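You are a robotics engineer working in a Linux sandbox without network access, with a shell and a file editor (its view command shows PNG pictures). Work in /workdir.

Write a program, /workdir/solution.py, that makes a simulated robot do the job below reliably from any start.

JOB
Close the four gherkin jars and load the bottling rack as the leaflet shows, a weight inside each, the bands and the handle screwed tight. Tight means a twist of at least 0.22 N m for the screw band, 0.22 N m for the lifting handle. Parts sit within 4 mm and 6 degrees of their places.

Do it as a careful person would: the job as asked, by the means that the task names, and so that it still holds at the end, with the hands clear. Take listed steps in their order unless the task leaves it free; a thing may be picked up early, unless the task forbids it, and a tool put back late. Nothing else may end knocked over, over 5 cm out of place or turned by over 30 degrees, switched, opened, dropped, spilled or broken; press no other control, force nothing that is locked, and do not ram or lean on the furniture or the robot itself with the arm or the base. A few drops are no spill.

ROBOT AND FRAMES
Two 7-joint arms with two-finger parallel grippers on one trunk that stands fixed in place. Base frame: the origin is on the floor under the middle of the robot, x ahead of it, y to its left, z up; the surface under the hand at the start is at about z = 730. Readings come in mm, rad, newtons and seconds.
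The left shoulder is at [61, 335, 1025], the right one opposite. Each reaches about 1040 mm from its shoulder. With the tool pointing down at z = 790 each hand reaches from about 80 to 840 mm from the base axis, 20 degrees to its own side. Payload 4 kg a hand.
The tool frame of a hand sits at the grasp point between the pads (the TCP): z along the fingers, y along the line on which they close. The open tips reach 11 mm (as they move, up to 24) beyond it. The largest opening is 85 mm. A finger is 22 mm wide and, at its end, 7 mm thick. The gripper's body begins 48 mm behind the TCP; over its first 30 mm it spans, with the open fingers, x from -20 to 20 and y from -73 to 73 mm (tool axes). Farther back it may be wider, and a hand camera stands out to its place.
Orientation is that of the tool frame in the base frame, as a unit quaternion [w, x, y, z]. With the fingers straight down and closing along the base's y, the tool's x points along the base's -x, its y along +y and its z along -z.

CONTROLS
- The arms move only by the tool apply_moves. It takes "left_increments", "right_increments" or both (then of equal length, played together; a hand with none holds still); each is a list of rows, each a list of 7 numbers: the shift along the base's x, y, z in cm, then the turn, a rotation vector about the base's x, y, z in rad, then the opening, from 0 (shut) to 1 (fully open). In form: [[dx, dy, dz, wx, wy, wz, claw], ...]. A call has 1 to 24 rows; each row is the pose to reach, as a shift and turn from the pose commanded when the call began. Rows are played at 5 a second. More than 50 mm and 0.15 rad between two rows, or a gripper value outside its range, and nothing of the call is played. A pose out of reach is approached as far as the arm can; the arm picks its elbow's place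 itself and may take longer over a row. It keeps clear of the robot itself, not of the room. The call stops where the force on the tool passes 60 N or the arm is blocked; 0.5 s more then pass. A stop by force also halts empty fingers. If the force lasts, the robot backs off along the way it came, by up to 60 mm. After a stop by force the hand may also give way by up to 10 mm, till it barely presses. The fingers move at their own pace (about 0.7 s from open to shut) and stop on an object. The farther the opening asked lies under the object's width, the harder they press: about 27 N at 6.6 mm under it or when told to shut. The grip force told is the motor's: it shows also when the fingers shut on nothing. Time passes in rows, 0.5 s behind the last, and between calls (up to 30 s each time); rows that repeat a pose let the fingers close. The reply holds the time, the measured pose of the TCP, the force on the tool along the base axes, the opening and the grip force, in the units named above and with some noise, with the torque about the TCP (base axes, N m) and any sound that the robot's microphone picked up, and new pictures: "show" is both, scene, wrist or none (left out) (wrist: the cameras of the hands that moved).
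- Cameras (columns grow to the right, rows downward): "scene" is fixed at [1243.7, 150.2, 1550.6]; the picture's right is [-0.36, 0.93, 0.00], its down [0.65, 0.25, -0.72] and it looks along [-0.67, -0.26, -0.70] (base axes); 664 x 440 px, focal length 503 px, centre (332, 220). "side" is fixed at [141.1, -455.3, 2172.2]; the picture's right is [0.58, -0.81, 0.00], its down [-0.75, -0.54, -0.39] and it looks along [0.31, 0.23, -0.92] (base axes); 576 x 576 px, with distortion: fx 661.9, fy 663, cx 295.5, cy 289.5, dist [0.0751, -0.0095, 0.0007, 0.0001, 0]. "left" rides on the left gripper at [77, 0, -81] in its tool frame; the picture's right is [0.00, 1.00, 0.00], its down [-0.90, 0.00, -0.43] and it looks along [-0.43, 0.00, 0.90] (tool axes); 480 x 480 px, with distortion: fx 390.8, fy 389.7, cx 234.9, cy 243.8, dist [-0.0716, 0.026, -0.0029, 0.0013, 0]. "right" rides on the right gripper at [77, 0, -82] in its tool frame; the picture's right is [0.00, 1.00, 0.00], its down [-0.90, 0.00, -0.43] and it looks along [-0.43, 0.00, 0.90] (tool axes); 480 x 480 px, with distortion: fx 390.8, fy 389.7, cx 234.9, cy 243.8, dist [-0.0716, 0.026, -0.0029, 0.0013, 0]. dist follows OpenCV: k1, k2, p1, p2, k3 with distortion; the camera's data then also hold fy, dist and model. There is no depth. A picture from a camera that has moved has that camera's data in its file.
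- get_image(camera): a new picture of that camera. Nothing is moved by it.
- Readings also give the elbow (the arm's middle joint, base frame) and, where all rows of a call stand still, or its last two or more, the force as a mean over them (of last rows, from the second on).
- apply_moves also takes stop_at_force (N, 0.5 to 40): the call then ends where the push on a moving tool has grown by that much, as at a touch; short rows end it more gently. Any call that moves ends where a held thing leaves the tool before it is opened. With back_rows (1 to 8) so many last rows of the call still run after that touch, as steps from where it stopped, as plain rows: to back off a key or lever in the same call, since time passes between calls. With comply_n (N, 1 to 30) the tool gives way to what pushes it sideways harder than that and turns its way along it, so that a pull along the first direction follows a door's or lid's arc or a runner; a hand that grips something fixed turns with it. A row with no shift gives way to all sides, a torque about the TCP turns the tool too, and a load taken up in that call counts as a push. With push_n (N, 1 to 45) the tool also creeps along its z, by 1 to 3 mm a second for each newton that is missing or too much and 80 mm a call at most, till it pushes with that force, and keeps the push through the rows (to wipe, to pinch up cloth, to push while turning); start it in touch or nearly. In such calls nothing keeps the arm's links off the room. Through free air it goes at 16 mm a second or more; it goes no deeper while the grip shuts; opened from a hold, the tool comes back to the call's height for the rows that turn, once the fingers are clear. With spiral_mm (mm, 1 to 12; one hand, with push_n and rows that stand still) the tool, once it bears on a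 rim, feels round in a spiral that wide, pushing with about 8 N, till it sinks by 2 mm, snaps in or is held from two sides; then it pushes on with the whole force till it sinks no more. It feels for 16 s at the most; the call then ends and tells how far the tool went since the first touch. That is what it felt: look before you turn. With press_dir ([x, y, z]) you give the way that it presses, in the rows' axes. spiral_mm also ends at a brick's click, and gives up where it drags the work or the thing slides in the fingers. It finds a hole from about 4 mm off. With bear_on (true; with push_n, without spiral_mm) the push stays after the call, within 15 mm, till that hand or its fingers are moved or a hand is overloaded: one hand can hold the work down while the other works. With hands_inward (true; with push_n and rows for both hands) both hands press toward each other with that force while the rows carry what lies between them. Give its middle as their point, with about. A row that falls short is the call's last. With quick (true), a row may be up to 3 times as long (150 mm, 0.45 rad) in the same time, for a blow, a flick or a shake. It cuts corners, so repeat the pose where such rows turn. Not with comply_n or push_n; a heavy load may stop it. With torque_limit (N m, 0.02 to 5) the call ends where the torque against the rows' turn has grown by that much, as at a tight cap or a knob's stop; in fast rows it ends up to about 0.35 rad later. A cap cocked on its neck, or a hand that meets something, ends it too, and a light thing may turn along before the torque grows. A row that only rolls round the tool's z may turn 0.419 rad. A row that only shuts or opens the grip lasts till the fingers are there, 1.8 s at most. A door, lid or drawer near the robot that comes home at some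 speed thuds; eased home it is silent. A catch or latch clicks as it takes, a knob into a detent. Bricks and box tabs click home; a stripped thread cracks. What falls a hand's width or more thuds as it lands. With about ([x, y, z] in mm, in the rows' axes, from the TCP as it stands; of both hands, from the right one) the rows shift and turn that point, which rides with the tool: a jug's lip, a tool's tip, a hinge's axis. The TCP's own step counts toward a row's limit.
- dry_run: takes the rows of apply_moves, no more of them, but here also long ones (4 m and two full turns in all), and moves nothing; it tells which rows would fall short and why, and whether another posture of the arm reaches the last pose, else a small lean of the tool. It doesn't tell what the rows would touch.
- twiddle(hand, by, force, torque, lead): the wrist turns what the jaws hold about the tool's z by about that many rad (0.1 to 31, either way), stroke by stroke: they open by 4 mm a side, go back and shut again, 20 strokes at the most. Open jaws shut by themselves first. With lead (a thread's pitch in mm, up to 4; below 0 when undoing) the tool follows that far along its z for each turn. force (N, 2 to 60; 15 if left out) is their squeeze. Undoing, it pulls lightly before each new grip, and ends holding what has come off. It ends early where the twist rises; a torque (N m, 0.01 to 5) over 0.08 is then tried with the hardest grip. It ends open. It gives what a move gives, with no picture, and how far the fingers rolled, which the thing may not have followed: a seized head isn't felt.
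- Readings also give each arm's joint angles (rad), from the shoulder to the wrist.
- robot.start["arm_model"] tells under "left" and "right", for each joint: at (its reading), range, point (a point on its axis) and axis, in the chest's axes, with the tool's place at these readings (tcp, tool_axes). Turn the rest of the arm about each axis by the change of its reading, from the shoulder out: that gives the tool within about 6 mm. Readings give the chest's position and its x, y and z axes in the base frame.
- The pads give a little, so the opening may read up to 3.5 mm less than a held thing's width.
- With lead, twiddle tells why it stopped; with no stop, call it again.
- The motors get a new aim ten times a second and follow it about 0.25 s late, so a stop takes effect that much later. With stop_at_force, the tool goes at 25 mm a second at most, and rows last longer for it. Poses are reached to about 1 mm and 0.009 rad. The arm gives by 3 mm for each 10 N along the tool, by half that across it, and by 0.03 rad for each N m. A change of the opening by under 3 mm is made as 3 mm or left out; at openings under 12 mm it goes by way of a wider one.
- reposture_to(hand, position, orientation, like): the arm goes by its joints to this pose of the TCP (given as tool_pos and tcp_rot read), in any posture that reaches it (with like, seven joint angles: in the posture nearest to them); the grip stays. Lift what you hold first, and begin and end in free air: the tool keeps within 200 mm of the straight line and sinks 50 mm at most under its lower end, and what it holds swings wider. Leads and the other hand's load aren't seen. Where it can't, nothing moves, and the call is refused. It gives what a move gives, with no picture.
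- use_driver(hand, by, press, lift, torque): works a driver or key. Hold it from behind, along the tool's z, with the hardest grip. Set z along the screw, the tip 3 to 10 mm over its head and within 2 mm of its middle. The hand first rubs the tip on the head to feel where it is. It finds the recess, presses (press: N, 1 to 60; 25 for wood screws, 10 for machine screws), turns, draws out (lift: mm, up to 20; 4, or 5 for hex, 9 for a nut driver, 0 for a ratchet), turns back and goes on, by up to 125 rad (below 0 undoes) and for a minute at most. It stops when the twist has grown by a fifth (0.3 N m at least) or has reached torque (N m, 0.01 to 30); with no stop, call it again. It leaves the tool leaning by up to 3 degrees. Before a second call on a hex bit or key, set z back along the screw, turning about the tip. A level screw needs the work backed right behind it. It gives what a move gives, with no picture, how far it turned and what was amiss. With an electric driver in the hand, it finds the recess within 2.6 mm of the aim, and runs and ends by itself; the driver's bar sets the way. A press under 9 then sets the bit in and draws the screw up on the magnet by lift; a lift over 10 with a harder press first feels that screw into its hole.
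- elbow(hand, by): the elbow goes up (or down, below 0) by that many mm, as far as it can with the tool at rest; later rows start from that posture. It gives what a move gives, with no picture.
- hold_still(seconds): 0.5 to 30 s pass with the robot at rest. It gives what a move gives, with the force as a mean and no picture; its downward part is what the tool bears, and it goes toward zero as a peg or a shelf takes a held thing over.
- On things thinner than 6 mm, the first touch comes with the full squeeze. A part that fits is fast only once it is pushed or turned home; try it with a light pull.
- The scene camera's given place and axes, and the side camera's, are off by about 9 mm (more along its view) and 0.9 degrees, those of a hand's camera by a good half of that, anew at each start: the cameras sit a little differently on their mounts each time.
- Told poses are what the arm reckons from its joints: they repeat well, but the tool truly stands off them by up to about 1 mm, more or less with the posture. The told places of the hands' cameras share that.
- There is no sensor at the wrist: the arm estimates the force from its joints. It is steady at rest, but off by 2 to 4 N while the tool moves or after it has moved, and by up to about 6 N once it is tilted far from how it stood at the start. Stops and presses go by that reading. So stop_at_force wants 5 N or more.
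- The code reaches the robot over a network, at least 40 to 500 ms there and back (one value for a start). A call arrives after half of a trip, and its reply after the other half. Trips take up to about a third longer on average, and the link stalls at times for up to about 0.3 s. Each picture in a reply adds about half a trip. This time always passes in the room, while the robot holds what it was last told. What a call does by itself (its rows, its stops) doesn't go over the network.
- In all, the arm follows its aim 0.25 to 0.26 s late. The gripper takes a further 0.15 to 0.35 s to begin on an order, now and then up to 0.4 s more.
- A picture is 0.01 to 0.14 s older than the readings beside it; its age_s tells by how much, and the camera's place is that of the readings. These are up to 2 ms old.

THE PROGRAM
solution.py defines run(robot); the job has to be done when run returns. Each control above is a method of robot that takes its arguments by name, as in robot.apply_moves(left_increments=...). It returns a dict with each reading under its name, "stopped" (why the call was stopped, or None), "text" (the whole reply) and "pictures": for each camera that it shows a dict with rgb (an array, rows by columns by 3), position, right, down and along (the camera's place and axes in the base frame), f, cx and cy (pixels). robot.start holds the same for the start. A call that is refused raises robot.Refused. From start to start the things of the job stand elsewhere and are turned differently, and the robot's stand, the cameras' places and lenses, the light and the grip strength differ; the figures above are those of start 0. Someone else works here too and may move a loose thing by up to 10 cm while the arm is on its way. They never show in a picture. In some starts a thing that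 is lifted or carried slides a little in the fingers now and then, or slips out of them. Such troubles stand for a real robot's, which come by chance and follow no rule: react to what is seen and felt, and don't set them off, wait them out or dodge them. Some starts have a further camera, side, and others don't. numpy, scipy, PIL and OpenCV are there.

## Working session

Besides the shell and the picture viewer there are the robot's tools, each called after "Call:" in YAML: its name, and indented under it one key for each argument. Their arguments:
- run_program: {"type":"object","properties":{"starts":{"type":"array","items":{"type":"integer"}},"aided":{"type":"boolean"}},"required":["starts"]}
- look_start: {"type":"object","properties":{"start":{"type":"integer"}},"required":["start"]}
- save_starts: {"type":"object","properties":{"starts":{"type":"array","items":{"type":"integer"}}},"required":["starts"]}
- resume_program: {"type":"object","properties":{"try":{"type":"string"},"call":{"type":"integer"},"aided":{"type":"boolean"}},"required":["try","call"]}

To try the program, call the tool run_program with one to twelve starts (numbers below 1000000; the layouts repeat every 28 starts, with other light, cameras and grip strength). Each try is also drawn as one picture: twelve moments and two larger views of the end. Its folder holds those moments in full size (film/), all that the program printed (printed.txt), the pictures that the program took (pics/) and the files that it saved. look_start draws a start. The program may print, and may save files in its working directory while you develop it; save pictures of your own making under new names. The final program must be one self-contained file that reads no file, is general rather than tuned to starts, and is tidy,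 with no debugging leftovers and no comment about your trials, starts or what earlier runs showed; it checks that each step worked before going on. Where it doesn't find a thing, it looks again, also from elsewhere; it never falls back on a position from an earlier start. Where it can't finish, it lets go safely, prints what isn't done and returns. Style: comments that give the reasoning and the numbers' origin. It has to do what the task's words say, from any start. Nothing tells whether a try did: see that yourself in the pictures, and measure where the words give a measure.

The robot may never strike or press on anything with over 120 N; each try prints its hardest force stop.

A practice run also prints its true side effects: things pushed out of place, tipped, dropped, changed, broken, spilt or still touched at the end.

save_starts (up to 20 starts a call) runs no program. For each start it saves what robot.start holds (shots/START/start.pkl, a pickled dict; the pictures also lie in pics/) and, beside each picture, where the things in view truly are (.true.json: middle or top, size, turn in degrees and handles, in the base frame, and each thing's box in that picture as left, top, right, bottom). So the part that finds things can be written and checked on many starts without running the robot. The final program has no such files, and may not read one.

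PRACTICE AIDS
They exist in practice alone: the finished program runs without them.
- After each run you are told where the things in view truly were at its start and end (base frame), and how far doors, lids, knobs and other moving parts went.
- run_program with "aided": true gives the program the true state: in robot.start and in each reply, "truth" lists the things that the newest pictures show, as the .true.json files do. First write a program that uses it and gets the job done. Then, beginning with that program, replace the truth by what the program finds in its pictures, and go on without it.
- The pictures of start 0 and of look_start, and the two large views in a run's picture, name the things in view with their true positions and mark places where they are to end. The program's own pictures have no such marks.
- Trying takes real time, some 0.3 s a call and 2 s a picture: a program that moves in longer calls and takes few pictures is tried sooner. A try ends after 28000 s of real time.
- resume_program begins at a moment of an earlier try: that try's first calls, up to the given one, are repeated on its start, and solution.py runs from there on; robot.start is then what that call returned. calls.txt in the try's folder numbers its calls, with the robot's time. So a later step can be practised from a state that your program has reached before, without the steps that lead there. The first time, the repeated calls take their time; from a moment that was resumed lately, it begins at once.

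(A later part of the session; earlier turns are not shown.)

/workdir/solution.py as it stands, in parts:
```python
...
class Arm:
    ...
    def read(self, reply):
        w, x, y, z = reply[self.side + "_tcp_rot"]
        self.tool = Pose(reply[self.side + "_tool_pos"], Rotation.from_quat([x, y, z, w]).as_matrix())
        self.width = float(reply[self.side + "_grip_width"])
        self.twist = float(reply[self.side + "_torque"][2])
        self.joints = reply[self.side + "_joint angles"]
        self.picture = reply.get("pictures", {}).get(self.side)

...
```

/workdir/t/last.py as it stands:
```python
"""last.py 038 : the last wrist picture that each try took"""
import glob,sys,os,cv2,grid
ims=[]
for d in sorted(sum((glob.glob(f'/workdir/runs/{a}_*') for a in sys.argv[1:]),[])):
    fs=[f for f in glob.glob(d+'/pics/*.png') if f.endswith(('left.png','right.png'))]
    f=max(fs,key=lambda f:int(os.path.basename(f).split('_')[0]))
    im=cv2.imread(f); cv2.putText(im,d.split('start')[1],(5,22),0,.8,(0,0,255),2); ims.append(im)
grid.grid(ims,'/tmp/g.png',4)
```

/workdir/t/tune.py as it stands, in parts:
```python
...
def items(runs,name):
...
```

```bash
cd /workdir && export PYTHONPATH=$PYTHONPATH:/workdir; cmp solution.py /tmp/final_v9.py && echo "solution.py unchanged"
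python3 t/last.py 040 041 && python3 - <<'E'
import glob,os,cv2,numpy as np,re,collections
im=cv2.imread('/tmp/g.png'); cv2.imwrite('/tmp/g1.png',cv2.resize(im,None,fx=0.7,fy=0.7,interpolation=cv2.INTER_AREA))
def pics(run): return sorted([f for f in glob.glob(f'runs/{run}/pics/*.png') if f.endswith(('left.png','right.png'))],key=lambda f:int(os.path.basename(f).split('_')[0]))
ims=[]
for fs in (pics('040_start5020')[34:58],pics('041_start5023')[-24:]):
    for f in fs:
        s=cv2.resize(cv2.imread(f),(160,160)); cv2.putText(s,os.path.basename(f).split('_')[0],(2,14),0,.5,(0,0,255),2); ims.append(s)
cv2.imwrite('/tmp/g2.png',np.vstack([np.hstack(ims[i:i+12]) for i in range(0,48,12)]))
tw=[];sb=collections.Counter();n=0;done=0
for d in sorted(glob.glob('runs/03[89]_*')+glob.glob('runs/04[01]_*')):
    t=open(d+'/printed.txt').read(); tw+=map(float,re.findall(r'turns: ([\d.]+) N m',t)); s=re.findall(r'Setback: (.*)',t); sb.update(s); n+=bool(s); done+='The rack is loaded' in t
print('done',done,'twists',len(tw),min(tw),max(tw),'tries with a setback',n); print(*sb.items(),sep='\n')
E
```

```text
solution.py unchanged
done 28 twists 140 0.48 0.99 tries with a setback 14
("the rack isn't where it was", 3)
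('there is no free way for the hand', 1)
("the fingers didn't get hold of the weight", 2)
('the rack is no longer where it was', 2)
('the jar is no longer where it was', 2)
('the weight is no longer where it was', 2)
('the ring has slipped', 1)
("the fingers didn't get hold of the band", 1)
("the fingers didn't get hold of the lid", 1)
```

View /tmp/g1.png

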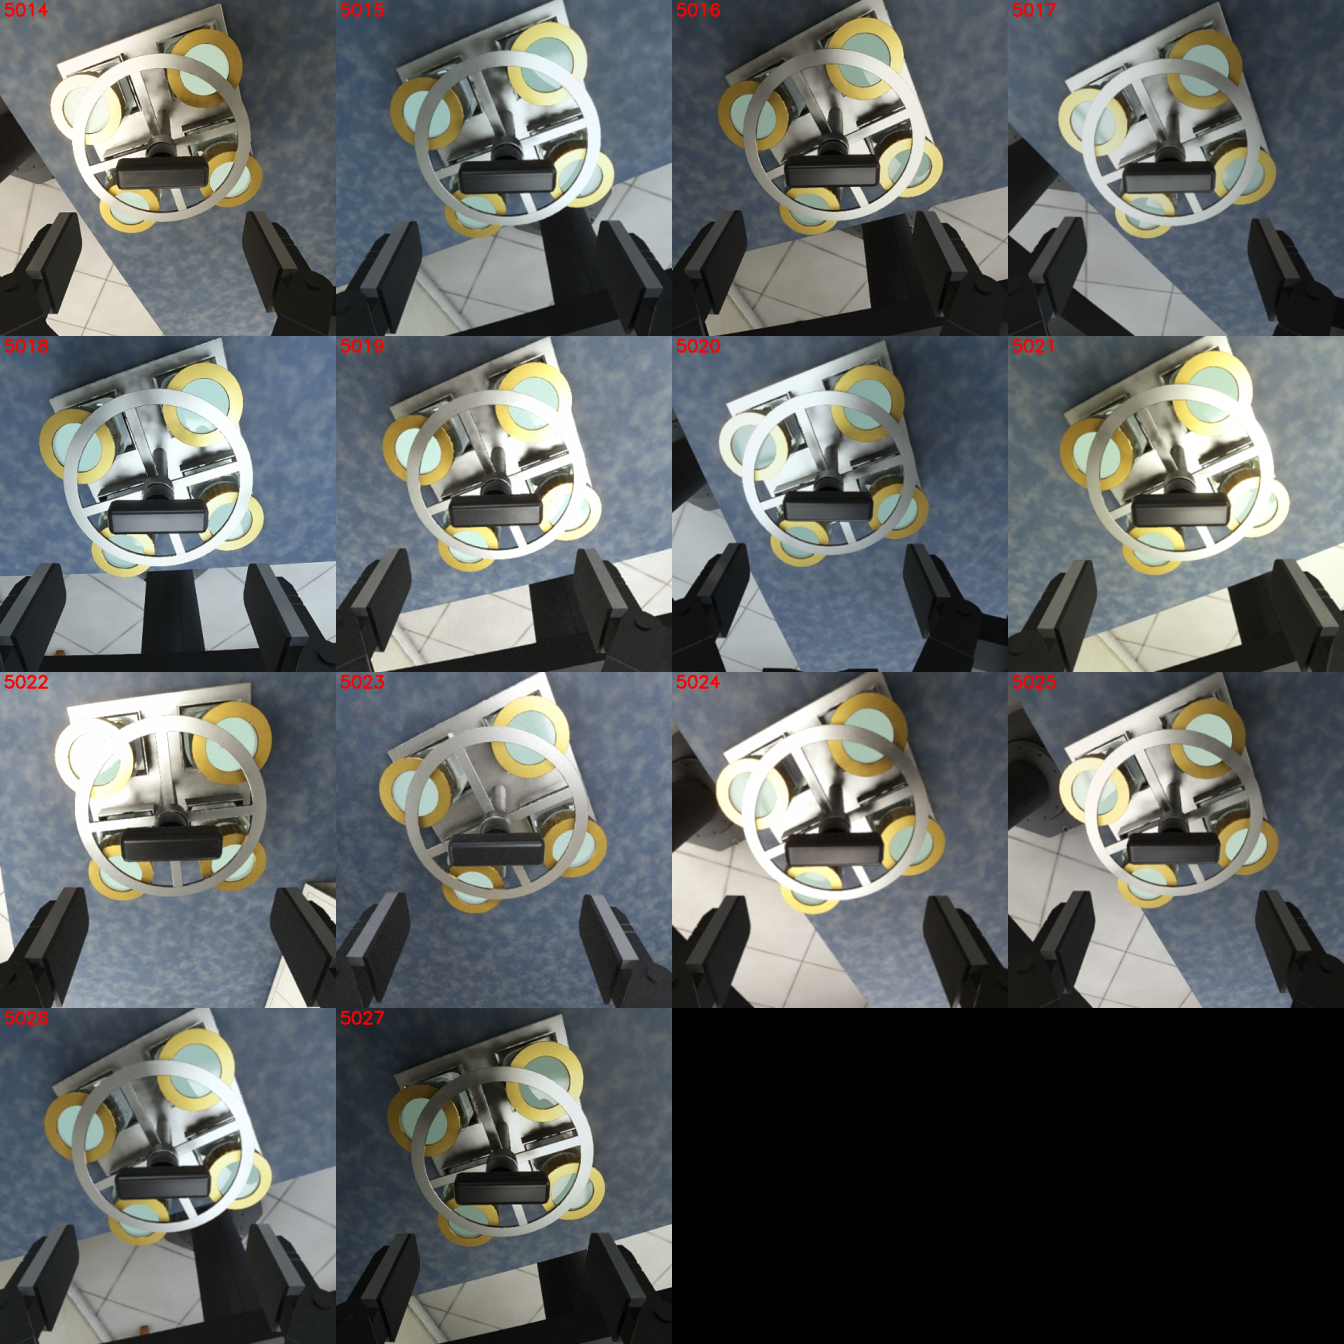

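View /tmp/g2.png

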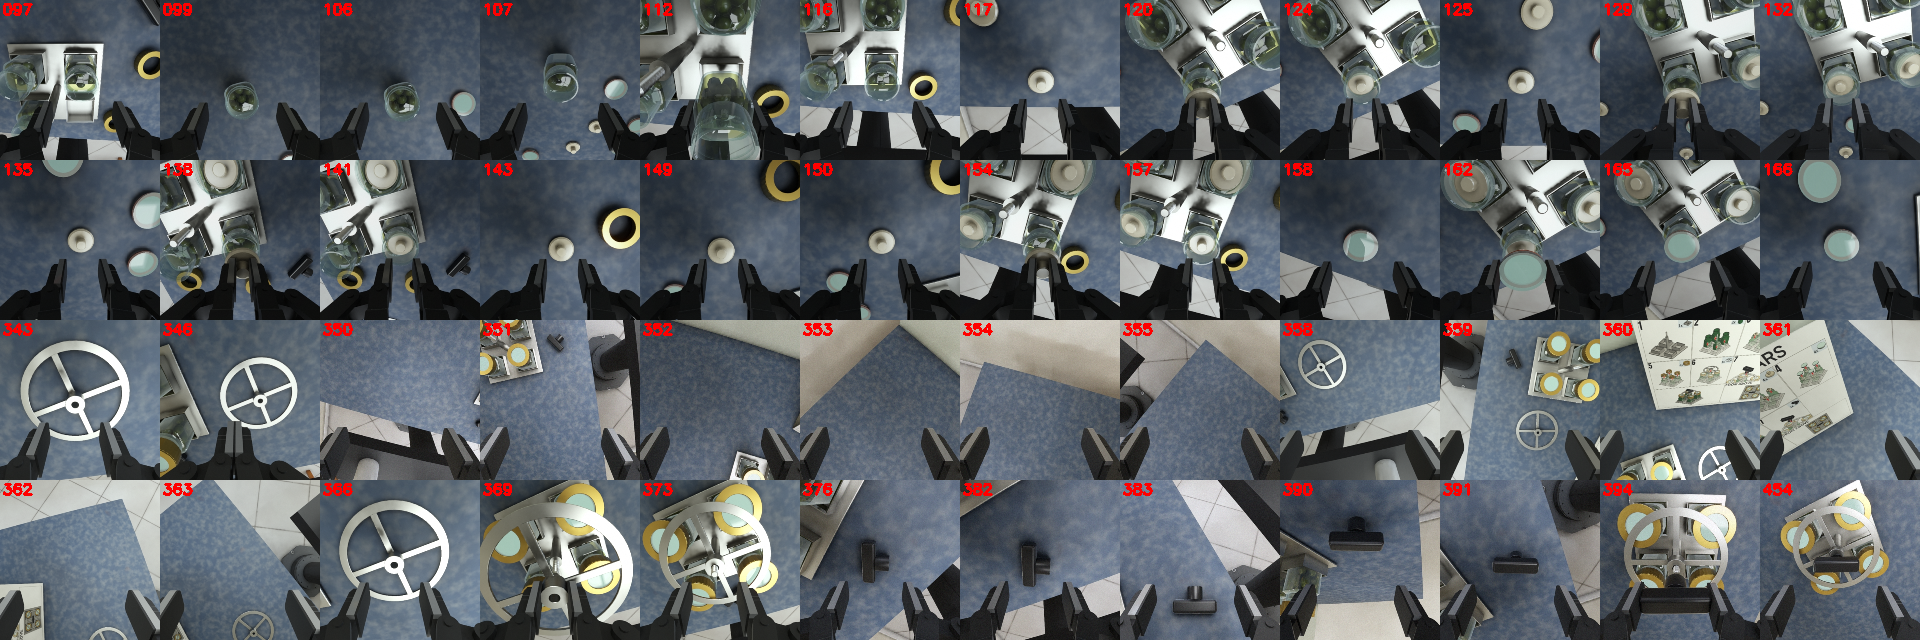

